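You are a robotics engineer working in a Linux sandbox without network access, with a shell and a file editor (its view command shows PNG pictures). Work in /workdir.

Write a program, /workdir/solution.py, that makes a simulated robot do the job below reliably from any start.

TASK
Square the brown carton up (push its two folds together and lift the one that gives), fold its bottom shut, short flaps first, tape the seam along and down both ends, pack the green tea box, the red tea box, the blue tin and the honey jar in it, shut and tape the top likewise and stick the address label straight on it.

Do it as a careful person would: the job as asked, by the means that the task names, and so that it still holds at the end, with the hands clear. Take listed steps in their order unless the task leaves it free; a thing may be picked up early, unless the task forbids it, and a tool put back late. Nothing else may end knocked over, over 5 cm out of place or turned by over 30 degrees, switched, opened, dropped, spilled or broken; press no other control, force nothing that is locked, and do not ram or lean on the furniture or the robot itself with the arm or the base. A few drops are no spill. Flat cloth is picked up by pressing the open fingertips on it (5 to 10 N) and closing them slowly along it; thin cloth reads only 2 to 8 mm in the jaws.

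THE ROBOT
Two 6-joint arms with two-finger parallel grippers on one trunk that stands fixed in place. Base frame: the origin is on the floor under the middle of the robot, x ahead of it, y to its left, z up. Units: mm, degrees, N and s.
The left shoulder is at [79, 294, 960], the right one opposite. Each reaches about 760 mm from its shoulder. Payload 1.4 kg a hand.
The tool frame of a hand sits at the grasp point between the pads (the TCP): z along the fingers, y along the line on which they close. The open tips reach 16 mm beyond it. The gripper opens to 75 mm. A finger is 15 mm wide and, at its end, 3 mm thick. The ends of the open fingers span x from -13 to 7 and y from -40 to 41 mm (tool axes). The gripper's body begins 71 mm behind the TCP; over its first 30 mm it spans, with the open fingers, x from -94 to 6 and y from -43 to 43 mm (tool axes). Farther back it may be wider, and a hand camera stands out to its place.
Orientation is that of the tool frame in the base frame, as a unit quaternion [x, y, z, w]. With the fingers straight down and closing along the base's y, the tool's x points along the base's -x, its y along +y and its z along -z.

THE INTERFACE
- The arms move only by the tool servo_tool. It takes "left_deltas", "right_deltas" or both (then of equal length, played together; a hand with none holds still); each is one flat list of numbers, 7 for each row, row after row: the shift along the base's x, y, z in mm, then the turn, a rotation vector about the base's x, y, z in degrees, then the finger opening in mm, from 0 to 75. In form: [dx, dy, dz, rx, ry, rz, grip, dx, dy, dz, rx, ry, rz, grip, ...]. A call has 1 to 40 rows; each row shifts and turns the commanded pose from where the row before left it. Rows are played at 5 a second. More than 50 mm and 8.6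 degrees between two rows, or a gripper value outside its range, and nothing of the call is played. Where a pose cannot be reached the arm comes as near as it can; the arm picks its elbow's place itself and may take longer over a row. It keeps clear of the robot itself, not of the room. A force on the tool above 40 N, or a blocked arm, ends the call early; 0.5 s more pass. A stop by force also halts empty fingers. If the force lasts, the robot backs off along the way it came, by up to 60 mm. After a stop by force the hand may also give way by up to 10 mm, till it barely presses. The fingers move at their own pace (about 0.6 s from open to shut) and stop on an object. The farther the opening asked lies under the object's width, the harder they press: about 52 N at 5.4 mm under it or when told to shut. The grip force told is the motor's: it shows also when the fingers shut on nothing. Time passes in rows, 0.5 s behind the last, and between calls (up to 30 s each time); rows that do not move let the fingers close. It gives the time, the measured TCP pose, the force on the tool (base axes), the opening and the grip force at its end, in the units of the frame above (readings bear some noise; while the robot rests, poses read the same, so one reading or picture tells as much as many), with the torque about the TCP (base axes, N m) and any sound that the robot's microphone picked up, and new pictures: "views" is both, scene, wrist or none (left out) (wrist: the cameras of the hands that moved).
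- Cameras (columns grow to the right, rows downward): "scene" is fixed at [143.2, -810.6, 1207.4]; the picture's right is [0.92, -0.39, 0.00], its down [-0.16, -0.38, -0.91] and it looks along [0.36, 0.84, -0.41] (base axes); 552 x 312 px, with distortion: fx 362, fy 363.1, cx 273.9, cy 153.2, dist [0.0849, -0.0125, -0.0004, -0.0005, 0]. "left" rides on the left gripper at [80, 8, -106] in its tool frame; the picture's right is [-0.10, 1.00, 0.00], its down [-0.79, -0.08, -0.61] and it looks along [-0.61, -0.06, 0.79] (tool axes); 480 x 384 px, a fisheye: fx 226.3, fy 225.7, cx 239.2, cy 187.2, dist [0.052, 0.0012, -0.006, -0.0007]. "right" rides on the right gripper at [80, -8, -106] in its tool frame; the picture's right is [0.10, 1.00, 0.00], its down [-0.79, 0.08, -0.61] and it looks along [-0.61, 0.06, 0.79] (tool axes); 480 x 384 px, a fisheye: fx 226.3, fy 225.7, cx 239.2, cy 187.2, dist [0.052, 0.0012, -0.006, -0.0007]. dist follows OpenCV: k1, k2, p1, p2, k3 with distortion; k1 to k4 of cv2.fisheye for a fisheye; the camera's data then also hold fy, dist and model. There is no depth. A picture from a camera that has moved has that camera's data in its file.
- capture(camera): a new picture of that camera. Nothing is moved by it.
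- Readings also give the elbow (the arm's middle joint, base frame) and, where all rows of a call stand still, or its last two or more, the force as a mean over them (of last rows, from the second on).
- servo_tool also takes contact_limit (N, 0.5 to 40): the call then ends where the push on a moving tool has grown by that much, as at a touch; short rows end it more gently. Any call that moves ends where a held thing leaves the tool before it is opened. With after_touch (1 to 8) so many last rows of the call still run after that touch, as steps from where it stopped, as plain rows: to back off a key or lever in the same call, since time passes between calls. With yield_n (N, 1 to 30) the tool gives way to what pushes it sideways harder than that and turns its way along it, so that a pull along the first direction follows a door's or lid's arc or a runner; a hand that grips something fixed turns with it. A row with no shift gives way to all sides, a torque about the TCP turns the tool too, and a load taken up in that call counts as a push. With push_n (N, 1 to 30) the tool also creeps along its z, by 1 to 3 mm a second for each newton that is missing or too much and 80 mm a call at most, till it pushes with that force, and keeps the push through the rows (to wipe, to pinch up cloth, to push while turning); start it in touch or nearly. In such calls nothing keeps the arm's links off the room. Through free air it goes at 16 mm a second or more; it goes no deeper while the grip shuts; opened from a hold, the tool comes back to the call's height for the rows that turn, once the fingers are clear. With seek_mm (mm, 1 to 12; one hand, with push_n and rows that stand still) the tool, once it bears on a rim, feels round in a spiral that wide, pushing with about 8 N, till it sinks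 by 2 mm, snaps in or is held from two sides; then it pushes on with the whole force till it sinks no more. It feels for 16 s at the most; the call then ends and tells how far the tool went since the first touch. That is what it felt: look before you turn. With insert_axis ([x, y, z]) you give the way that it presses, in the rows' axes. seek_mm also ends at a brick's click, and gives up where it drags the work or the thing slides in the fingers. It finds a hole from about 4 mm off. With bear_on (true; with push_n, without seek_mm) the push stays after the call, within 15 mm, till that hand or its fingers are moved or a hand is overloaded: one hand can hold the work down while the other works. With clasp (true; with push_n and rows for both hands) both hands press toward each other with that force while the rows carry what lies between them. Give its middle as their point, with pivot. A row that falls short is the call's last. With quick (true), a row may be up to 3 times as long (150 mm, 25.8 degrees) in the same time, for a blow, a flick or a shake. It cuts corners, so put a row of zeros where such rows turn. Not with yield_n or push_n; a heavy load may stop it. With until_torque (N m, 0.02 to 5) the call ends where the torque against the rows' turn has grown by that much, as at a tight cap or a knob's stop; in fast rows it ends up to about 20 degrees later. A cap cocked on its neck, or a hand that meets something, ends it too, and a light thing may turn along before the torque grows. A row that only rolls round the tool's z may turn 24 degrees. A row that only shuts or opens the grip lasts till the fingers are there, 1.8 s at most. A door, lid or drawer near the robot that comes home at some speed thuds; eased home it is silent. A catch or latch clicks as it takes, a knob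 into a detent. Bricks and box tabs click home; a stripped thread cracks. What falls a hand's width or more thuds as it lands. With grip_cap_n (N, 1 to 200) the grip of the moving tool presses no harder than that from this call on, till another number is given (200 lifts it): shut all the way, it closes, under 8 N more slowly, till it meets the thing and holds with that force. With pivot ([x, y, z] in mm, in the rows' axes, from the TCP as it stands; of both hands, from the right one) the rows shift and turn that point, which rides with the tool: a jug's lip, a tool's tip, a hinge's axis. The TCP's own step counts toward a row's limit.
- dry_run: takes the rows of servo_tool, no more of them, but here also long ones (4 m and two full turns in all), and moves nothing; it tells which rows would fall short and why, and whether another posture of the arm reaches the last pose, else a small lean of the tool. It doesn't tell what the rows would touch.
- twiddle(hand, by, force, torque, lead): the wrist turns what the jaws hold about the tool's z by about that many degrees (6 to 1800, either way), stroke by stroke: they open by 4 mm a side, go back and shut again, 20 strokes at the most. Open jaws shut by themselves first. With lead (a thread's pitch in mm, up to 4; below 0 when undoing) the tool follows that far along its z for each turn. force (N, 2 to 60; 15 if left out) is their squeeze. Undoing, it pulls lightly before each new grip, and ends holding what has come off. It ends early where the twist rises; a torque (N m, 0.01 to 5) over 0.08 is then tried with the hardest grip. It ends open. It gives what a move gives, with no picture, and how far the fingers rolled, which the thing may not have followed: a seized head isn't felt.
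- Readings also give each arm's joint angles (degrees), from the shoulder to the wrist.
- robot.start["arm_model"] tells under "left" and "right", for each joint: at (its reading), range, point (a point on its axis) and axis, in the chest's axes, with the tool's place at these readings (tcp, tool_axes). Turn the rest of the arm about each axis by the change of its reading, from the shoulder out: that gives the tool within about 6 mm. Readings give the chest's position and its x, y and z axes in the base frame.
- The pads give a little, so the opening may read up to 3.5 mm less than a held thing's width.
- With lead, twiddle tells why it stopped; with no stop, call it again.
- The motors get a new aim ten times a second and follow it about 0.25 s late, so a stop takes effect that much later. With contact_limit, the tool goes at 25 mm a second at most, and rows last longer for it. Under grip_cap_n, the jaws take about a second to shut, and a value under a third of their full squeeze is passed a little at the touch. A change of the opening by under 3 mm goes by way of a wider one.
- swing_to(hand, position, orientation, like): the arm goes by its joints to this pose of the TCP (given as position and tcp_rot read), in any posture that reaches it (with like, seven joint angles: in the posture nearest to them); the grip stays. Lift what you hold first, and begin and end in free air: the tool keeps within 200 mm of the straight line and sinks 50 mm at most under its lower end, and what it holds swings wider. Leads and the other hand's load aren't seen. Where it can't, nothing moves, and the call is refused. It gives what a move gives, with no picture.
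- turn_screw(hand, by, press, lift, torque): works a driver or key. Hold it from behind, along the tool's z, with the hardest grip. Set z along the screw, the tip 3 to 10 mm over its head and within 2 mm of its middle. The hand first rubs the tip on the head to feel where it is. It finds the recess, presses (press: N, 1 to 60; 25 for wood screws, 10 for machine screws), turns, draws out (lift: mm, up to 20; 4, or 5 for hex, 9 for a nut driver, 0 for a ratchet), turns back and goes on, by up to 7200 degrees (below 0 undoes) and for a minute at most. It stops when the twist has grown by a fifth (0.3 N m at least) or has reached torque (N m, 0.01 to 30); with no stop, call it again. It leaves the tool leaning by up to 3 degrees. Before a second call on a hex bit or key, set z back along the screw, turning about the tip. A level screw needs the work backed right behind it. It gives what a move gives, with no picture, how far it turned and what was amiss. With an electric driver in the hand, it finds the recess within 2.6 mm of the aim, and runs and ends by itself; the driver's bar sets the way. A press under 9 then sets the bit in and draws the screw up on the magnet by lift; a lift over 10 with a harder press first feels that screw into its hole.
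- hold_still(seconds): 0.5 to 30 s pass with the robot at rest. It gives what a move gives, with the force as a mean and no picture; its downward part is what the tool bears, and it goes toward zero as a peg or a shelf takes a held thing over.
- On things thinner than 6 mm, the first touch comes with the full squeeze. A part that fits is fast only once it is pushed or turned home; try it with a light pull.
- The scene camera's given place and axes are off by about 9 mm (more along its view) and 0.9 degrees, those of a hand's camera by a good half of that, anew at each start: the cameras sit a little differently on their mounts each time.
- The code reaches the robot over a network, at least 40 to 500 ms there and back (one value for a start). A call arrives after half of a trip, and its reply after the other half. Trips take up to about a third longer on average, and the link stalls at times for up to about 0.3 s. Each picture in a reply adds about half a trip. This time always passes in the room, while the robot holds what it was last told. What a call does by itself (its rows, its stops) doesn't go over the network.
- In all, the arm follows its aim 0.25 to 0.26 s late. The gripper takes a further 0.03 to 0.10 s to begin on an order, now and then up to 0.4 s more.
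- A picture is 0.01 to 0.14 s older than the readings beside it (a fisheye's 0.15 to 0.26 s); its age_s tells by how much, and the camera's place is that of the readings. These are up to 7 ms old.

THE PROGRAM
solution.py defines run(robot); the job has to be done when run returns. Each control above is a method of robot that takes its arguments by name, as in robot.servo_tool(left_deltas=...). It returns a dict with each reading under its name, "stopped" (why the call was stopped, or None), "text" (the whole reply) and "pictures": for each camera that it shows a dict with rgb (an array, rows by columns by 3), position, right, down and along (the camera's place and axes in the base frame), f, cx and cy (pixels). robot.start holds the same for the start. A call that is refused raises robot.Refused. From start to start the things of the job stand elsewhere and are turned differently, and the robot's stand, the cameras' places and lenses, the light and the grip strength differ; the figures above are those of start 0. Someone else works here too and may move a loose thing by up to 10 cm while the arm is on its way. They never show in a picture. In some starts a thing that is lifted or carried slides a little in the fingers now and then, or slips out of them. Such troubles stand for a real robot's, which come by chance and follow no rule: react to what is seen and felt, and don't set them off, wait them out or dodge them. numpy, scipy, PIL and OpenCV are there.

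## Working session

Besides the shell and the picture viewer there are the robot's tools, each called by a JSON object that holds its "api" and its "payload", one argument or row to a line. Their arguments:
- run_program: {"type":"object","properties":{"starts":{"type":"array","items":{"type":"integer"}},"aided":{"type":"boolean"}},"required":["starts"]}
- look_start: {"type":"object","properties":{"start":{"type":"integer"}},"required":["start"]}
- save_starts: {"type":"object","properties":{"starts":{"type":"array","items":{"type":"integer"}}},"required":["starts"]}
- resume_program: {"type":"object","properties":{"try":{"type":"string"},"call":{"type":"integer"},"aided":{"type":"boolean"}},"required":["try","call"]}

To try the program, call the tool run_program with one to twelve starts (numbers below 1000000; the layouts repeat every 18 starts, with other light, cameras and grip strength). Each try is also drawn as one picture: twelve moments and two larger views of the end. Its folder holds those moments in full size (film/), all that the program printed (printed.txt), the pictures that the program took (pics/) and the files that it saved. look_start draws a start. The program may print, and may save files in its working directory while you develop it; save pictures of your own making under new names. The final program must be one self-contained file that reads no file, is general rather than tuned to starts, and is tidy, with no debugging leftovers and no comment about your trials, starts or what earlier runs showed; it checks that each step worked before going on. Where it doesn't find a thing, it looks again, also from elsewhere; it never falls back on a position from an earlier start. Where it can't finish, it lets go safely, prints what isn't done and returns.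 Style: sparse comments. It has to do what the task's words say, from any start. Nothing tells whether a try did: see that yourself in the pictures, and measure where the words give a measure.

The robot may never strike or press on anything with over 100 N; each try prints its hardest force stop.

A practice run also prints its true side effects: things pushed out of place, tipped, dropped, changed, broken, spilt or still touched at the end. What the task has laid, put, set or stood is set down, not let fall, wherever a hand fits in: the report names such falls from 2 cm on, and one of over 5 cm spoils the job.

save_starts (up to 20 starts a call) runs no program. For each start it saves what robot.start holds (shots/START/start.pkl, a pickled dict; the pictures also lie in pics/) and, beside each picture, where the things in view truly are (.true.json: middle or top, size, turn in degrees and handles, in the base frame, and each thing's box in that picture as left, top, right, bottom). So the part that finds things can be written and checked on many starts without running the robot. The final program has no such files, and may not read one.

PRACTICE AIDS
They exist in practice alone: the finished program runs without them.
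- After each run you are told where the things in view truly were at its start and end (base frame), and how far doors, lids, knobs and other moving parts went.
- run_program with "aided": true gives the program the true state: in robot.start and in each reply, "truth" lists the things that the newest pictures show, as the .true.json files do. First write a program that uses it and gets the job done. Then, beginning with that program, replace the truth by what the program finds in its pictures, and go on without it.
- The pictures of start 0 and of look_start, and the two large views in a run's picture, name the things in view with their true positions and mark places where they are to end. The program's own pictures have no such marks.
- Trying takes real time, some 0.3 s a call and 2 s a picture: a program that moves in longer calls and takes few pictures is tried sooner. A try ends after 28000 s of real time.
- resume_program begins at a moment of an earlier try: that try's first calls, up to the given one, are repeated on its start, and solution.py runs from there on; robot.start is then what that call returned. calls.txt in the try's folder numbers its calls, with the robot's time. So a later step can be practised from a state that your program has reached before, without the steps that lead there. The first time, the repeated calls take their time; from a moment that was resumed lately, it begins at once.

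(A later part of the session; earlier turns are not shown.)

```bash
cd /workdir && ./sum 073 | head -120 && wc -l src/*.py
```

```text
17:00:38
073_start92 #456 t1240 == s9
#358 SLID red tea box [-2 -2 3] [-54 -59 21]
#360 TROUBLE dropped red tea box <lambda>:2198 stow:2121 pick:2374
#365 MOVED green tea box [3 -9 0]
#422 SLID red tea box [-2 2 -15] [-2 2 -10]
#470 SLID honey jar [-1 -1 10] [31 61 66]
#472 TROUBLE dropped honey jar <lambda>:2198 stow:2118 relay:2081 pick:2374
073_start98 #921 t2136 == s14
#266 ['stopped in row 3 (left hand): the arm was blocked (hand on something outside); the commanded pose is now the measured one']
#268 TROUBLE a move was cut short seal:1964 tape:1932 run:1908 move:822 play:839
#352 ['stopped in row 3 (left hand): the arm was blocked (hand on something outside); the commanded pose is now the measured one']
#354 TROUBLE a move was cut short seal:1964 tape:1932 run:1908 move:822 play:839
#509 SLID green tea box [6 -2 5] [-2 -8 8]
#567 TROUBLE the green tea box is not packed <lambda>:2198 stow:2123
073_start101 #818 t1967 == s14
#222 MOVED tape gun [-140 55 0]
#371 SLID green tea box [-1 -4 2] [-5 0 -0]
#372 SLID green tea box [-5 0 -0] [43 -54 50]
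#374 TROUBLE dropped green tea box <lambda>:2198 stow:2118 relay:2081 pick:2374
#457 SLID red tea box [-3 6 10] [-2 -1 9]
#532 SLID honey jar [3 -0 7] [10 -9 17]
073_start108 #771 t1895 == s14
#325 SLID green tea box [-8 -5 8] [-0 -2 8]
#350 SLID red tea box [-3 -4 14] [49 -40 35]
#352 TROUBLE dropped red tea box <lambda>:2198 stow:2118 relay:2081 pick:2374
#388 SLID red tea box [-6 -4 11] [-5 3 13]
#431 SLID blue tin [-2 -2 15] [0 4 12]
#447 MOVED honey jar [-68 -17 0]
073_start109 #903 t2118 == s14
#354 SLID green tea box [-8 6 9] [-11 6 3]
#355 SLID green tea box [-11 6 3] [61 79 73]
#357 TROUBLE dropped green tea box <lambda>:2198 stow:2121 pick:2374
#358 ["right hand  (row 1: the arm would meet the robot's body; short by 9.0 mm and 2.0 degrees)"]
#399 SLID green tea box [-5 11 1] [-14 5 -2]
#424 SLID red tea box [3 -10 7] [7 -5 5]
073_start113 #398 t1011 == s7
#385 SLID green tea box [-16 2 7] [-0 -13 9]
#408 SLID red tea box [-2 9 12] [-5 7 6]
#409 ['heard: thud']
#409 SLID red tea box [-5 7 6] [706 309 342]
#411 TROUBLE dropped red tea box <lambda>:2198 stow:2118 relay:2081 pick:2374
#440 TROUBLE the red tea box is not where it should be <lambda>:2198 stow:2109 regain:2071 review:1155
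073_start115 #797 t1901 == s14
#329 SLID green tea box [-15 -1 10] [-1 71 59]
#331 TROUBLE dropped green tea box <lambda>:2198 stow:2121 pick:2374
#424 SLID red tea box [-12 3 13] [-13 -4 12]
#448 SLID blue tin [-1 3 14] [128 15 141]
#449 MOVED blue tin [46 58 0]
#450 MOVED blue tin [6 6 0]
073_start119 #813 t2020 == s14
#220 MOVED tape gun [-126 67 0]
#339 MOVED green tea box [7 95 0]
#358 SLID green tea box [21 -30 11] [-4 -3 2]
#359 SLID green tea box [-4 -3 2] [47 -30 88]
#361 TROUBLE dropped green tea box <lambda>:2198 stow:2118 relay:2081 pick:2374
#400 SLID green tea box [0 8 16] [3 -0 16]
073_start122 #823 t2041 == s14
#344 SLID green tea box [6 -7 5] [1 -9 7]
#371 SLID red tea box [-14 -0 13] [-8 73 81]
#373 TROUBLE dropped red tea box <lambda>:2198 stow:2118 relay:2081 pick:2374
#412 SLID red tea box [10 3 19] [-7 7 20]
#433 SLID red tea box [1 -8 9] [-3 -9 8]
#457 SLID blue tin [-7 -8 14] [-1 10 13]
073_start125 #801 t2106 == s14
#151 MOVED green tea box [65 -37 0]
#220 MOVED tape gun [-18 -22 1]
#352 SLID green tea box [-1 4 18] [-5 2 14]
#353 SLID green tea box [-5 2 14] [39 56 72]
#355 TROUBLE dropped green tea box <lambda>:2198 stow:2118 relay:2081 pick:2374
#394 SLID green tea box [4 -1 11] [-3 -9 21]
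   124 src/body.py
   261 src/cam.py
   432 src/carton.py
   123 src/dev.py
   226 src/find.py
    65 src/job.py
   118 src/kin.py
    15 src/main.py
   194 src/pack.py
   262 src/rig.py
   169 src/rig0.py
   199 src/shape.py
   353 src/tape.py
  2541 total
```

```bash
cd /workdir && tail -40 runs/073_start92/out.txt | cut -c1-220; cat runs/073_start92/printed.txt | tail -20 | cut -c1-220; cat src/pack.py src/job.py src/main.py
```

```text
why put r 3.1 0:carton49=0.1
#422 SLID red tea box [-2 2 -15] [-2 2 -10]
#425 t1155 set [1.5 0.9 2.5] dC[-0 0 -4][0 -0 -0] lw90
#432 t1174 == s8 [90 2 2 2 1] dC[-1 1 -4][-0 0 0] lw90
#440 t1196 blue tin 55.9 dC[-1 1 -4][-0 -0 0] lw90
#449 t1219 set [-5.1 1.2 -7.3] dC[-2 0 -4][-0 0 0] rw90
#456 t1240 == s9 [91 2 1 2 1] dC[-1 1 -4][-0 0 0] lw90
why pick l 2.6 2:room29=0.1
#467 t1263 honey jar 45.0 dC[-1 1 -4][-0 -0 0] lw90
#470 SLID honey jar [-1 -1 10] [31 61 66]
#472 TROUBLE dropped honey jar <lambda>:2198 stow:2118 relay:2081 pick:2374
#493 t1326 fallen 0.70 [476 -95 740 45] 0.0 dC[-1 -0 -5][0 -0 0] lw90
why pick l 8.9 1:room46=-0.5
why pick l 9.9 1:room46=-0.6
why pick l 9.9 1:room46=-0.6
why pick l 9.8 1:room46=-0.6
why pick l 9.7 1:room46=-0.6
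why pick l 9.6 1:room46=-0.6
why pick l 10.0 1:room46=-0.6
why pick l 9.6 1:room46=-0.6
#580 TROUBLE the honey jar is not packed <lambda>:2198 stow:2123
why pick l 7.8 1:room46=-0.4
why pick l 7.8 1:room46=-0.4
why pick l 7.7 1:room46=-0.3
why pick l 7.7 1:room46=-0.3
why pick l 7.7 1:room46=-0.3
why pick l 7.8 1:room46=-0.4
why pick l 8.0 1:room46=-0.4
why pick l 7.9 1:room46=-0.4
#669 TROUBLE the honey jar is not packed <lambda>:2198 stow:2123
why pick l 6.1 2:room32=-0.1
why pick l 6.2 2:room32=-0.1
why pick l 6.1 2:room32=-0.1
why pick l 6.1 2:room32=-0.1
why pick l 6.2 2:room32=-0.1
why pick l 6.2 2:room32=-0.2
why pick l 6.1 2:room32=-0.1
why pick l 6.2 2:room32=-0.2
#760 TROUBLE the honey jar is not packed <lambda>:2198 stow:2123
EXC Failed('the honey jar is not packed') run:2385 attempt:2226 <lambda>:2198 stow:2123


PAD = np.array([-3.0, 0.0, 4.0])
HOLD = 27.0
BERTHS = dict(zip(GOODS, [(-4, 42), (-4, -26), (73, 38), (72, -28)]))
NIPS = np.array([pose(-24 * sd(slant) * Y, turn(Z, slant) @ axes(X, c * Y)) @ pose(-TIP) for slant in range(-70, 41, 10) for c in (1, -1)])


def grasps(options):
    """Tool poses on one of the goods, each from a heading, a sideways lean and a pitch."""
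    return tips(turn(Z, options[..., 0]) @ turn(X, options[..., 1]) @ turn(Y, -options[..., 2]) @ axes(-Z, -X), PAD)


def over(thing, up):
    """Where one of the goods is held when lifted so high; above the others it is drawn toward easy reach."""
    return pose([np.clip((330.0 - thing.state[0]) / 120.0, -0.8, 0.8) * max(0.0, up - 34.0), 0.0, HOLD + up]) @ thing.T


class Packer(Taper):
    """Fills and labels the carton."""

    load = lost = None

    def picking(self, h, name, pitch, leeway):
        thing = self.things[name]
        options = grid(range(0, 360, 10 if thing.round else 180), range(-20, 21, 10), pitch + np.arange(-leeway, leeway + 1, 5))
        marks = [(over(thing, up), 0 * Z, []) for up in (0, 34, 60)]
        return self.stance(h, marks, min(75, thing.breadth + 16 + 10 * thing.fallen), grasps(options),
                           lambda R: np.abs(options[:, 1]) / 10 + ((options[:, 2] - pitch) / leeway) ** 2, without=(name,))

    def pick(self, stance, name):
        """Lifts one of the goods, unless a last look shows that it has been moved."""
        h, above = stance.hand, lambda up: stance(over(thing, up))
        thing = self.things[name]
        stance.approach(above(60.0))
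        if not self.unmoved(h, name):
            return False
        thing = self.things[name]
        self.move(**{h: above(60.0)})
        self.settle(**{h: above(34.0)})
        self.move(8.0, **{h: above(0.0)})
        held = abs(self.jaws(h, 0.0, grip_cap_n=30.0) - thing.breadth) < (20.0 if thing.fallen else 7.0)
        self.show('%s %.1f' % (name, self.now[h + '_opening']), [])
        if held:
            self.arm[h].hold([(*stance.point + 7 * Z, 42 if 'box' in name else 32)], 1.2, stance.point)
            self.load = stance, self.things.pop(name)
        else:
            self.jaws(h, stance.grip)
        self.move(10.0, **{h: above(60.0)})
        return held

    def put(self, stance, name, frames):
        """Sets the held thing down by way of the frames, lowest first."""
        h = stance.hand
        stance.grip = 0.0
        stance.approach(stance(frames[-1]))
        if not self.holds(h):
            raise Failed(f'the {name} has slipped')
        self.move(12.0, **{h: [stance(T) for T in frames[:0:-1]]})
        self.settle(**{h: stance(frames[1])})
        self.move(6.0, **{h: stance(lifted(frames[0], -2.0))})
        self.arm[h].hold()
        self.move(**{h: stance(frames[0])})
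        self.show('set %s' % stance.lag(frames[0]), [])
        if not self.holds(h):
            raise Failed(f'the {name} has slipped')
        self.jaws(h, min(75.0, self.now[h + '_opening'] + 9.6), grip_cap_n=200.0)
        self.load = None
        self.move(5.0, **{h: stance(frames[1])})
        self.move(15.0, **{h: [stance(T) for T in frames[2:]]})

    def put_back(self):
        """Returns what was picked up to its place; if it has slipped, it lies somewhere on the way."""
        stance, thing = self.load
        h = stance.hand
        if self.holds(h):
            self.put(stance, thing.name, [over(thing, up) for up in (0, 25, 60)])
        else:
            thing.state[:2] += 0.3 * (self.tool(h)[:2, 3] - thing.state[:2])
            self.lost = thing
            self.arm[h].hold()
            self.jaws(h, 0.0, grip_cap_n=200.0)
        self.things[thing.name], self.load = thing, None

    def regain(self, thing):
        """Looks for what has slipped, in the carton and else on the table."""
        T = self.carton.T
        inside = thing.changed([*T[:2, 3], TABLE + 2 * BOARD, self.carton.state[3]])
        views = [self.look('right', inside.state[:3], 340.0, Z + lean * T[:3, 1]) for lean in (0.12, -0.12)]
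        taken = [at(T, [*berth, 0])[:2] for name, berth in BERTHS.items() if name not in self.things]
        score = search(views, inside, *[range(-110, 111, 4)] * 2, range(0, 180, 10), 4.0, taken)
        if score > 0.3 and np.all(np.abs(at(inv(T), inside.state[:3])[:2]) < [LENGTH / 2, WIDTH / 2]):
            del self.things[thing.name]
        else:
            thing.fallen = True
            thing = self.review([thing], HANDS, distance=300.0)
            h = 'left' if thing.state[1] > T[1, 3] else 'right'
            views = [self.look(h, thing.state[:3], 230.0, [x, SIDE[h] * y, 1.0]) for x, y in ((0, -0.2), (-0.9, 0.2), (0.1, 0.9))]
            upright = self.match(views, [Thing(thing.name, thing.state)], slack(thing), 0.6)
            self.things[thing.name] = upright or self.match(views, [thing], None, 0.45) or thing
        self.lost = None

    def relay(self, name, pitch):
        """The left hand sets a thing down where the right can take it."""
        stance = self.picking('left', name, 20, 40)
        if self.pick(stance, name):
            y = stance.G[:3, 1]
            stance.G = pose(R=turn(np.cross(y, Z), -np.degrees(np.arcsin(y[2])))) @ stance.G
            thing = self.load[1].changed([0, 0, TABLE, -heading(-stance.G[:3, 0])])
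            probes = [(h, lifted(T, up)[None], thing.breadth + 16, 0 * Z) for up in (HOLD, HOLD + 60) for h, T in
                      (('left', thing.T @ stance.G), ('right', lifted(grasps(np.array([180, 0, pitch])), TABLE)))]
            x, y, yaw = self.spot([330, 30, -50], [thing], grid((-30, 30), (-20, 20), [0]), probes, (150.0, 150.0, 50.0))
            thing.state += [x, y, 0, yaw]
            self.put(stance, name, [over(thing, up) for up in (0, 25, 60)])
            self.things[name] = thing
        self.park('left')

    def stowing(self, name):
        """How to set a thing down in its berth; the hand leans from the wall, so that it lands on its inner edge."""
        T, (x, y), breadth, plans = self.carton.T, BERTHS[name], self.things[name].breadth, []
        shaft = [box(T @ spun(Z, 90 * k), [half, -170, -50], [half + 60, 170, 127]) for k, half in enumerate([110, 75] * 2)]
        for lean in np.sign(y) * np.array([0, 7, 14, 20]):
            edge = np.sign(y) * breadth / 2 * Y
            berth = T @ pose([x, y, BOARD - HEIGHT / 2] - edge, turn(X, lean)) @ pose(edge + HOLD * Z)
            frames = [pose(up * Z - min(0.4, up / 150) * y * T[:3, 1]) @ berth for up in (0, 45, 100, 150, 210)]
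            frames[1] = lifted(berth, 45)
            stance = self.stance('right', [(F, 0 * Z, shaft) for F in frames], breadth - 8,
                                 grasps(grid((0, 180), [0], range(-10, 51, 5))), lambda R: 1 + R[:, 2, 2], without=('carton', name))
            plans.append((stance.cost + abs(lean) / 20, stance, frames))
        return min(plans, key=lambda plan: plan[0])[1:]

    def stow(self, name):
        if self.lost:
            self.regain(self.lost)
        for _ in range(8):
            if name not in self.things:
                return self.inspect()
            berth, frames = self.stowing(name)
            pitch = np.degrees(np.arcsin(-berth.G[2, 0]))
            stance = self.picking('right', name, pitch, 10)
            if stance.cost > 2.0:
                self.park('right')
                self.relay(name, pitch)
                continue
            self.park('left')
            if self.pick(stance, name):
                self.put(berth, name, frames)
        raise Failed(f'the {name} is not packed')

    def nipped(self, feeder):
        """Whether the label is felt in the fingers or at least no longer shows on the feeder."""
        view = self.view('left')
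        bed = sample(view.rgb, view.project(at(feeder.T, grid((-25, 0, 25), (-35, -10, 15), [75]))))
        self.show('nip %.2f %.2f' % (self.now['left_opening'], likeness(bed, WHITE).mean()), [])
        return self.now['left_opening'] > 0.0 or likeness(bed, WHITE).mean() < 0.2

    def label(self):
        self.park('right')
        feeder, carton = self.review([self.things['label feeder']], ['left']), self.carton
        laid = [carton.T @ pose([x, -26, LID + up], turn(Y, dip)) for x, up, dip in
                ((-42, 70, 4), (-42, 50, 4), (-38, 32, 8), (-42, 10, 24), (-90, 15, 24))]
        plans = []
        for dip in (4, 14, 24):
            taken = feeder.T @ pose([0, -68, 75], turn(Z, 90)) @ pose([(-30, 0, 0), (0, 0, 0), (-32, 0, 1), (-48, 0, 28), (-50, 0, 75)], turn(Y, dip))
            marks = [(T, 0 * Z, feeder.boxes()[:1] + carton.boxes()) for T in taken] + [(T, 0 * Z, []) for T in laid]
            plans.append((self.stance('left', marks, 12, NIPS, lambda R: 2 - 2 * R[:, 0, 2] + dip / 30, without=('label feeder', 'carton')), taken))
        nip, taken = min(plans, key=lambda plan: plan[0].cost)
        nip.grip = 24.0
        nip.approach(nip(taken[0] @ pose(-12 * X)), nip(taken[0]))
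        self.move(8.0, left=nip(taken[1]))
        self.jaws('left', 0.0)
        self.move(5.0, left=[nip(T) for T in taken[2:]], views='wrist', rest=2)
        if not self.nipped(feeder):
            raise Failed('the label is not in the hand')
        self.arm['left'].hold([(*at(inv(nip.G), [x, y, -0.3 * x]), 22) for x in (25, 80) for y in (-20, 20)])
        self.travel('left', nip(laid[0]), step=20.0)
        self.settle(left=nip(laid[1]))
        self.arm['left'].hold()
        self.move(5.0, left=[nip(T) for T in laid[2:4]])
        dabs = carton.T @ pose(grid((42, 0, -42), [-26], [LID + 1]))
        dab = self.stance('right', [(T, -6 * Z, carton.boxes()) for T in dabs], 30, FLATS, lambda R: 2 + 2 * R[:, 2, 2],
                          rivals=[self.shape('left'), None])
        dab.approach(dab(lifted(dabs[0], 25.0)))
        for k, T in enumerate(dabs):
            self.move(8.0, right=[dab(lifted(T, 15.0)), dab(T), dab(T, -6 * Z)])
            if k == 0:
                self.jaws('left', 10.0)
                self.move(5.0, left=nip(laid[4]))
                self.park('left')
            self.move(10.0, right=[dab(T), dab(lifted(T, 20.0))])
        label = self.review([Thing('label', [*at(carton.T, [0, -26, LID + 1]), carton.state[3]])], ['right'])
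        self.show('label %s %.1f' % (at(inv(carton.T), label.state[:3]), label.state[3] - carton.state[3]), [])
        if abs(wrap(label.state[3] - self.inspect().state[3], 90.0)) > 8.0:
            raise Unfinished('the label is crooked')


class Job(Packer):
    """Takes the steps in order and tries again what goes wrong."""

    @property
    def troubles(self):
        return Failed, self.robot.Refused

    @property
    def wielding(self):
        return self.rest is not None and 'tape gun' not in self.things

    def upend(self):
        if self.carton.roll:
            self.roll()

    def turn_over(self):
        if not self.carton.closed:
            if not self.carton.roll:
                self.roll()
            self.things['carton'] = self.carton.reversed()
        self.upend()
        self.align(True)

    def steps(self):
        return ([('find the things', self.survey), ('square the carton', self.square), ('stand it on end', self.upend),
                 ('shut the bottom', self.shut), ('tape the bottom', self.seal), ('turn the carton over', self.turn_over)]
                + [(f'pack the {name}', lambda name=name: self.stow(name)) for name in GOODS]
                + [('shut the top', self.shut), ('tape the top', self.seal), ('stick the label on', self.label),
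                   ('put the tape gun back', self.tidy)])

    def let_go(self):
        """Frees both hands, puts down what they hold and takes the arms clear."""
        if self.load:
            self.put_back()
        for h in HANDS:
            with suppress(*self.troubles):
                self.move(12.0, **{h: self.q[h]})
            if self.grip[h] == 0.0 and self.now[h + '_opening'] > 1.0 and not self.arm[h].weight:
                self.jaws(h, min(75.0, self.now[h + '_opening'] + 22.0), grip_cap_n=200.0)
            with suppress(*self.troubles):
                self.withdraw(h, back=35.0)
        with suppress(*self.troubles):
            self.move(12.0, left=lifted(self.tool('left'), 50.0))
        with suppress(*self.troubles):
            self.park('left')
        if self.wielding:
            self.leave_gun()
        self.park('right', 'left')

    def attempt(self, step):
        for tries_left in (3, 2, 1, 0):
            try:
                if tries_left < 3 and self.edge is not None:
                    self.reinspect()
                return step()
            except self.troubles:
                self.trouble(sys.exc_info()[1])
                for _ in range(3):
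                    with suppress(*self.troubles):
                        self.let_go()
                        break
                if not tries_left or self.load or self.wielding:
                    raise


def run(robot):
    job = Job(robot)
    steps = job.steps()
    for k, (_, step) in enumerate(steps):
        try:
            job.attempt(step)
        except (Unfinished, *job.troubles) as trouble:
            with suppress(*job.troubles):
                job.tidy()
                steps.pop()
            print(f'Stopped: {trouble}. Not done:', ', '.join(name for name, _ in steps[k:]))
            return
    print('The carton is packed, taped and labelled.')
```

```bash
cd /workdir && cat src/find.py; ls runs/073_start92; sed -n 493,520p runs/073_start92/calls.txt | cut -c1-200
```

```text
PARK = np.array([-25.0, 5.0, 85.0, 75.0, 90.0, 0.0])
UNSEEN = [STAND, MAST, box(np.eye(4), [0, -2000, 0], [2000, 2000, 830]),
          box(pose([500, -280, TABLE], turn(Y, 36)), [0, -330, 0], [100, 330, 340])]
OVERVIEW = {'left': [(600, 30), (600, 230), (450, 340), (310, 230), (330, 30)], 'right': [(470, -620), (620, -300), (400, -200)]}
GAUGING = {  # postures that tell the joints' errors apart while the middle of the table is in view
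    'left': [(49, 40, 68, 71, 77, -85), (46, 43, 75, 44, 47, -98), (26, 38, 124, -51, 16, -101), (19, 25, 146, -69, 22, -100),
             (23, -12, 139, -10, 47, -68), (50, 2, 132, -17, 84, 7), (20, 25, 142, -53, 42, 96), (52, 14, 126, -25, 71, 84),
             (48, 61, 41, 58, 84, 44), (10, 50, 69, 74, 53, 14)],
    'right': [(37, 49, 73, 79, 139, 11), (35, 45, 63, 78, 97, 53), (36, 10, 132, 2, 134, 99), (51, 5, 145, -2, 147, -9),
              (41, 4, 141, 35, 118, -101), (-18, 47, 58, 78, 60, -88), (-32, -3, 140, 9, 30, -97), (-49, 28, 124, 66, 25, -33),
              (-26, -23, 121, 70, 32, 3), (-37, 39, 90, 80, 67, -20)]}
WHERE = {  # the hand that sees it best, the middle and half range of x, y and heading, and the search's grain
    'carton': ('right', (430, -240, -90), (230, 230, 45), 20),
    'leaflet': ('right', (630, -260, -90), (190, 230, 20), 16),
    'tape gun': ('right', (510, -570, 10), (270, 230, 60), 11),
    'label feeder': ('left', (590, 90, -90), (280, 280, 50), 14),
    'green tea box': ('left', (480, 120, 0), (320, 330, 90), 13),
    'red tea box': ('left', (480, 120, 0), (320, 330, 90), 13),
    'blue tin': ('left', (480, 120, 0), (320, 330, 0), 5),
    'honey jar': ('left', (480, 120, 0), (320, 330, 0), 5),
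}


def slack(thing):
    return [15.0, 15.0, 0.0, 6.0 * (not thing.round)]


def tint(views):
    """Sets each camera's gains roughly by the colour of its own fingers."""
    P = grid((-35, -25, -15), (-37, 37), (-60, -50, -40))
    for arm in {view.arm for view in views}:
        rgb = np.vstack([sample(v.raw, v.project(at(arm.tool(v.q), P))) for v in views if v.arm is arm]).mean(0)
        arm.gain = np.float32(FINGER_RGB * rgb[1] / rgb)


def balance(views, carton):
    """Sets each camera's gains by the colour of the flat carton."""
    P = at(carton.T, grid(range(-140, 141, 20), [4], range(-80, 81, 20)))
    for arm in {view.arm for view in views}:
        rgb = np.vstack([view.colours(P) for view in views if view.arm is arm])
        if len(rgb) > 30:
            arm.gain = np.float32(arm.gain * CARD_RGB / np.median(rgb, 0))


def table_edge(views, boxes):
    """The x from which on the bare places have the table's colour."""
    xs = np.arange(100.0, 520.0, 4.0)
    P, like, seen = grid(xs, range(-600, 301, 10), [TABLE]).reshape(len(xs), -1, 3), 0.0, 0.0
    for view in views:
        px = view.project(P)
        weight = sample(view.clear, px) * (gaps(P, boxes) > 25.0)
        like = like + (weight * likeness(sample(view.rgb, px), TEAL)).sum(1)
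        seen = seen + weight.sum(1)
    return xs[np.argmin(np.cumsum(like - 0.3 * seen))]


def find_fallen(views, guess, others, edge):
    """How well one of the goods shows by its outline on the bare table, and how it lies; one view only trims the guess."""
    def covered(view, things, points):
        eye = view.T[:3, 3]
        return np.isfinite([prism.cast(at(inv(T), eye), (points - eye) @ T[:3, :3]) for t in things for T, prism in t.parts()]).any(0)

    def fitted(thing):
        def overlap(tried):
            met = bare[:, near] * [covered(view, [tried], P[near]) for view in views]
            return np.minimum(met, vivid[:, near]).sum() / (np.maximum(met, vivid[:, near]).sum() + 30.0)

        near = np.linalg.norm(P - thing.state[:3], axis=-1) < 100.0
        steps = grid((0, -1, 1), (0, -1, 1), [0], [0] if thing.round else (0, -1.5, 1.5))
        for size in (10, 7, 5, 3, 2, 1):
            thing = max(map(thing.changed, thing.state + size * steps), key=overlap)
        return overlap(thing), thing

    P = (guess.state[:3] + grid(range(-300, 301, 4), range(-300, 301, 4), [22])).reshape(151, 151, 3)
    bare = np.array([cv2.erode(sample(v.clear, v.project(P)) * ~covered(v, others, P) * (P[..., 0] > edge), None) for v in views])
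    rgb = np.array([sample(v.rgb, v.project(P)) for v in views])
    vivid = bare * likeness(rgb, dict(zip(GOODS, (GREEN, RED))).get(guess.name, VIVID)) * (1.0 - 0.7 * likeness(rgb, CARD))
    if len(views) == 1:
        return fitted(guess)
    share = lambda like, size: cv2.blur(like.sum(0) / (bare.sum(0) + 0.5), (size, size))
    x, y, _ = P.reshape(-1, 3)[((share(vivid, 10) - share(vivid, 36)) * share(bare * likeness(rgb, TEAL), 36)).argmax()]
    return max((fitted(t) for yaw in range(0, 180, 45) for t in guess.toppled([x, y, TABLE, yaw])), key=lambda f: f[0])


class Finder(Rig):
    """Keeps track of the things on the table."""

    def __init__(self, robot):
        super().__init__(robot)
        self.things, self.edge, self.idle = {}, None, {}

    @property
    def carton(self):
        return self.things['carton']

    def others(self, *names):
        return [thing for name, thing in self.things.items() if name not in names]

    def boxes(self, *without):
        if self.edge is None:
            return UNSEEN
        return [STAND, MAST] + [TOP] * ('table' not in without) + [b for thing in self.others(*without) for b in thing.boxes()]

    def park(self, *hands):
        for h in hands:
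            if np.abs(self.aim[h] - PARK).max() > 0.1:
                self.travel(h, PARK)

    def travel(self, h, goal, grip=None, **options):
        """Moves the other hand out of the way first, if it is idle and in the way."""
        goal, rest = goal if np.ndim(goal) == 1 else self.reach(h, goal), other(h)
        if self.aim[rest] is self.idle.get(rest):
            if self.arm[h].clearance(np.linspace(self.aim[h], goal, 12)[4:], 75.0, [], other=self.shape(rest)).min() < 4.0:
                self.idle = {}
                self.park(rest)
        super().travel(h, goal, grip, **options)

    def view(self, h):
        shapes = [self.shape(hand) for hand in HANDS]
        return View(self.now['pictures'][h], self.arm[h], self.q[h], *map(np.concatenate, zip(*shapes)))

    def look(self, h, target, distance=280.0, towards=Z):
        self.travel(h, self.vantage(h, target, distance, towards))
        self.jaws(h, 75.0, views='wrist')
        self.idle[h] = self.aim[h]
        return self.view(h)

    def locate(self, views, thing, ranges, grain):
        """Searches round where the thing is thought to be, coarsely and then finely."""
        size = max(np.linalg.norm(at(T, prism.corners)[:, :2] - thing.state[:2], axis=1).max() for T, prism in thing.parts())
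        steps = np.array([grain, grain, np.degrees(1.5 * grain / size)])
        taken = [t.state[:2] for t in self.others(thing.name) if t.name in GOODS and thing.name in GOODS]
        for fineness in (1.0, 0.4):
            tried = [np.linspace(-r, r, 1 + 2 * int(np.ceil(r / s / fineness))) for r, s in zip(ranges, steps)]
            score = search(views, thing, *tried, max(4.0, 0.8 * fineness * grain), taken)
            ranges = np.minimum(ranges, 1.6 * steps)
        return score

    def find(self, name, views):
        """Searches the thing's whole part of the table, with more pictures from other sides if need be."""
        h, (x, y, yaw), ranges, grain = WHERE[name]
        views = [view for view in views if view.arm.hand == h or name in ('carton', 'leaflet')]
        for side in (None, -0.5 * X + 0.4 * Y, -0.5 * X - 0.4 * Y):
            if side is not None:
                self.park(other(h))
                views = [self.look(h, [*spot, TABLE], 330.0, Z + side) for spot in OVERVIEW[h]]
            thing = Carton(x, y, yaw) if name == 'carton' else Gun(x, y, yaw) if name == 'tape gun' else Thing(name, [x, y, TABLE, yaw])
            if views and self.locate(views, thing, ranges, grain) > (0.38 if name in GOODS else 0.24):
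                self.things[name] = thing
                return thing
        raise Failed(f'the {name} is not to be seen')

    def match(self, views, guesses, spread, enough):
        """The first of the guesses that can be fitted to the pictures, near where it stands or else farther off."""
        name, tried = guesses[0].name, []
        if guesses[0].fallen:
            score, thing = find_fallen(views, guesses[0], self.others(name), self.edge)
            self.show('fallen %.2f %s %s' % (score, thing.state.round(), thing.lie[2, 3]), [])
            return thing if score > enough else None
        grain, turns = (WHERE[name][3], WHERE[name][2][2]) if name in WHERE else (12, 45)
        widest = (280, 280, min(3 * turns, 180))
        for ranges in (None, (30, 30, min(turns, 10)), (120, 120, turns), widest):
            for guess in guesses[:1] if ranges is widest else guesses:
                thing = guess.changed(guess.state)
                if ranges:
                    self.locate(views, thing, ranges, grain)
                for _ in range(2):
                    share, count = fit(views, [thing], [spread], self.others(name), (14, 9, 6, 4, 2.5))[0]
                    if name != 'carton' or thing.roll or not read_flaps(views, thing):
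                        break
                tried.append((share * (count >= 7), thing))
                if tried[-1][0] > enough + 0.2:
                    return thing
        share, thing = max(tried, key=lambda t: t[0])
        return thing if share > enough else None

    def review(self, guesses, hands, spread=None, enough=0.4, distance=230.0):
        """Looks at a thing again, from elsewhere if need be, and notes how it stands now."""
        name, centre = guesses[0].name, guesses[0].state[:3]
        for wider, side in ((1.0, -0.2 * X), (1.4, -0.6 * X), (1.4, 0.3 * X)):
            views = []
            for h in sorted(hands, key=lambda h: np.linalg.norm(self.tool(h)[:3, 3] - centre)):
                for lean in ([0.6 * SIDE[h]] if len(hands) > 1 else [0.4, -0.2]):
                    views.append(self.look(h, centre, wider * distance, Z + side + lean * Y))
            thing = self.match(views, guesses, spread or slack(guesses[0]), enough)
            if thing:
                self.things[name] = thing
                return thing
        raise Failed(f'the {name} is not where it should be')

    def unmoved(self, h, name):
        """Looks from where the hand hovers, notes the thing's place and tells whether that is much as before."""
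        before = self.things[name]
        self.jaws(h, self.grip[h], views='wrist')
        thing = self.match([self.view(h)], [before], slack(before), 0.4)
        if thing and np.abs(wrap(thing.state - before.state)).max() < 8.0:
            self.things[name] = thing
            return True
        self.review([thing or before], [h])
        return False

    def survey(self):
        """Finds everything, and gauges both arms on it."""
        high, views, arms = [self.view(h) for h in HANDS], [], list(self.arm.values())
        for h in HANDS:
            self.park(other(h))
            high += [self.look(h, [*spot, TABLE], 330.0) for spot in OVERVIEW[h]]
            for q in GAUGING[h]:
                self.travel(h, np.array(q, float), views='wrist', rest=2, step=40.0)
                views.append(self.view(h))
        views += high
        tint(views)
        carton = self.find('carton', high)
        for used, reaches in ((high, (25, 18, 12, 8)), (views, (20, 14, 9, 6, 4))):
            balance(views, carton)
            fit(used, [carton], [slack(carton)], (), reaches, arms)
        balance(views, carton)
        for name in list(WHERE)[1:]:
            self.find(name, high)
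        things, leaflet = self.others('leaflet'), self.things['leaflet']
        if fit(views, things, [slack(t) for t in things], [leaflet], (7, 4, 2.5, 2.5), arms)[0][0] < 0.6:
            raise Failed('the pictures of the carton do not agree')
        fit(views, [leaflet], [slack(leaflet)], things, (10, 6, 4))
        self.edge = table_edge(high, [b for thing in things for b in thing.boxes()])
calls.txt
film
film.png
log.pkl
out.txt
pics
printed.txt
solution.py
state038_s1.pkl
state097_s2.pkl
state113_s3.pkl
state207_s4.pkl
state290_s5.pkl
state321_s6.pkl
state346_s7.pkl
state432_s8.pkl
state456_s9.pkl
view000l.pkl
view000r.pkl
view003l.pkl
view005l.pkl
view007l.pkl
view009l.pkl
view011l.pkl
view012l.pkl
view013l.pkl
view014l.pkl
view015l.pkl
view016l.pkl
view017l.pkl
view018l.pkl
view019l.pkl
view020l.pkl
view021l.pkl
view024r.pkl
view026r.pkl
view028r.pkl
view029r.pkl
view030r.pkl
view031r.pkl
view032r.pkl
view033r.pkl
view034r.pkl
view035r.pkl
view036r.pkl
view037r.pkl
view038r.pkl
view051l.pkl
view053r.pkl
view094l.pkl
view097r.pkl
view111l.pkl
view113r.pkl
view129l.pkl
view132r.pkl
view171r.pkl
view173l.pkl
view205l.pkl
view207r.pkl
view209r.pkl
view211r.pkl
view224r.pkl
view284l.pkl
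view286r.pkl
view288r.pkl
view290l.pkl
view302r.pkl
view304l.pkl
view319l.pkl
view321r.pkl
view326r.pkl
view344r.pkl
view346l.pkl
view351r.pkl
view369r.pkl
view371l.pkl
view373r.pkl
view375r.pkl
view377l.pkl
view379r.pkl
view382l.pkl
view384l.pkl
view386l.pkl
view391l.pkl
view413r.pkl
view430r.pkl
view432l.pkl
view436r.pkl
view454r.pkl
view456l.pkl
view461l.pkl
view482r.pkl
view484l.pkl
view487r.pkl
view489r.pkl
view491r.pkl
view493l.pkl
view496l.pkl
view498l.pkl
view500l.pkl
view505l.pkl
view507l.pkl
view509l.pkl
view515l.pkl
view517l.pkl
view519l.pkl
view525l.pkl
view527l.pkl
view529l.pkl
view535l.pkl
view537l.pkl
view539l.pkl
view545l.pkl
view547l.pkl
view549l.pkl
view555l.pkl
view557l.pkl
view559l.pkl
view565l.pkl
view567l.pkl
view569l.pkl
view575l.pkl
view577l.pkl
view579l.pkl
view588r.pkl
view590l.pkl
view595l.pkl
view597l.pkl
view599l.pkl
view605l.pkl
view607l.pkl
view609l.pkl
view615l.pkl
view617l.pkl
view619l.pkl
view625l.pkl
view627l.pkl
view629l.pkl
view635l.pkl
view637l.pkl
view639l.pkl
view645l.pkl
view647l.pkl
view649l.pkl
view654l.pkl
view656l.pkl
view658l.pkl
view664l.pkl
view666l.pkl
view668l.pkl
view677r.pkl
view679l.pkl
view685l.pkl
view687l.pkl
view689l.pkl
view695l.pkl
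view697l.pkl
view699l.pkl
view705l.pkl
view707l.pkl
view709l.pkl
view715l.pkl
view717l.pkl
view719l.pkl
view725l.pkl
view727l.pkl
view729l.pkl
view735l.pkl
view737l.pkl
view739l.pkl
view745l.pkl
view747l.pkl
view749l.pkl
view755l.pkl
view757l.pkl
view759l.pkl
493 1325.9 s servo_tool
494 1336.1 s servo_tool
495 1338.2 s servo_tool
496 1339.6 s servo_tool
497 1346.7 s servo_tool
498 1348.2 s servo_tool
499 1354.7 s servo_tool
500 1356.2 s servo_tool
501 1358.2 s servo_tool
502 1361.0 s servo_tool
503 1362.0 s servo_tool
504 1363.1 s servo_tool
505 1364.5 s servo_tool
506 1367.0 s servo_tool
507 1368.7 s servo_tool
508 1370.5 s servo_tool
509 1372.0 s servo_tool
510 1376.8 s servo_tool
511 1378.4 s servo_tool
512 1383.6 s servo_tool
513 1384.6 s servo_tool
514 1385.8 s servo_tool
515 1387.2 s servo_tool
516 1390.0 s servo_tool
517 1391.6 s servo_tool
518 1393.4 s servo_tool
519 1394.8 s servo_tool
520 1399.7 s servo_tool
```

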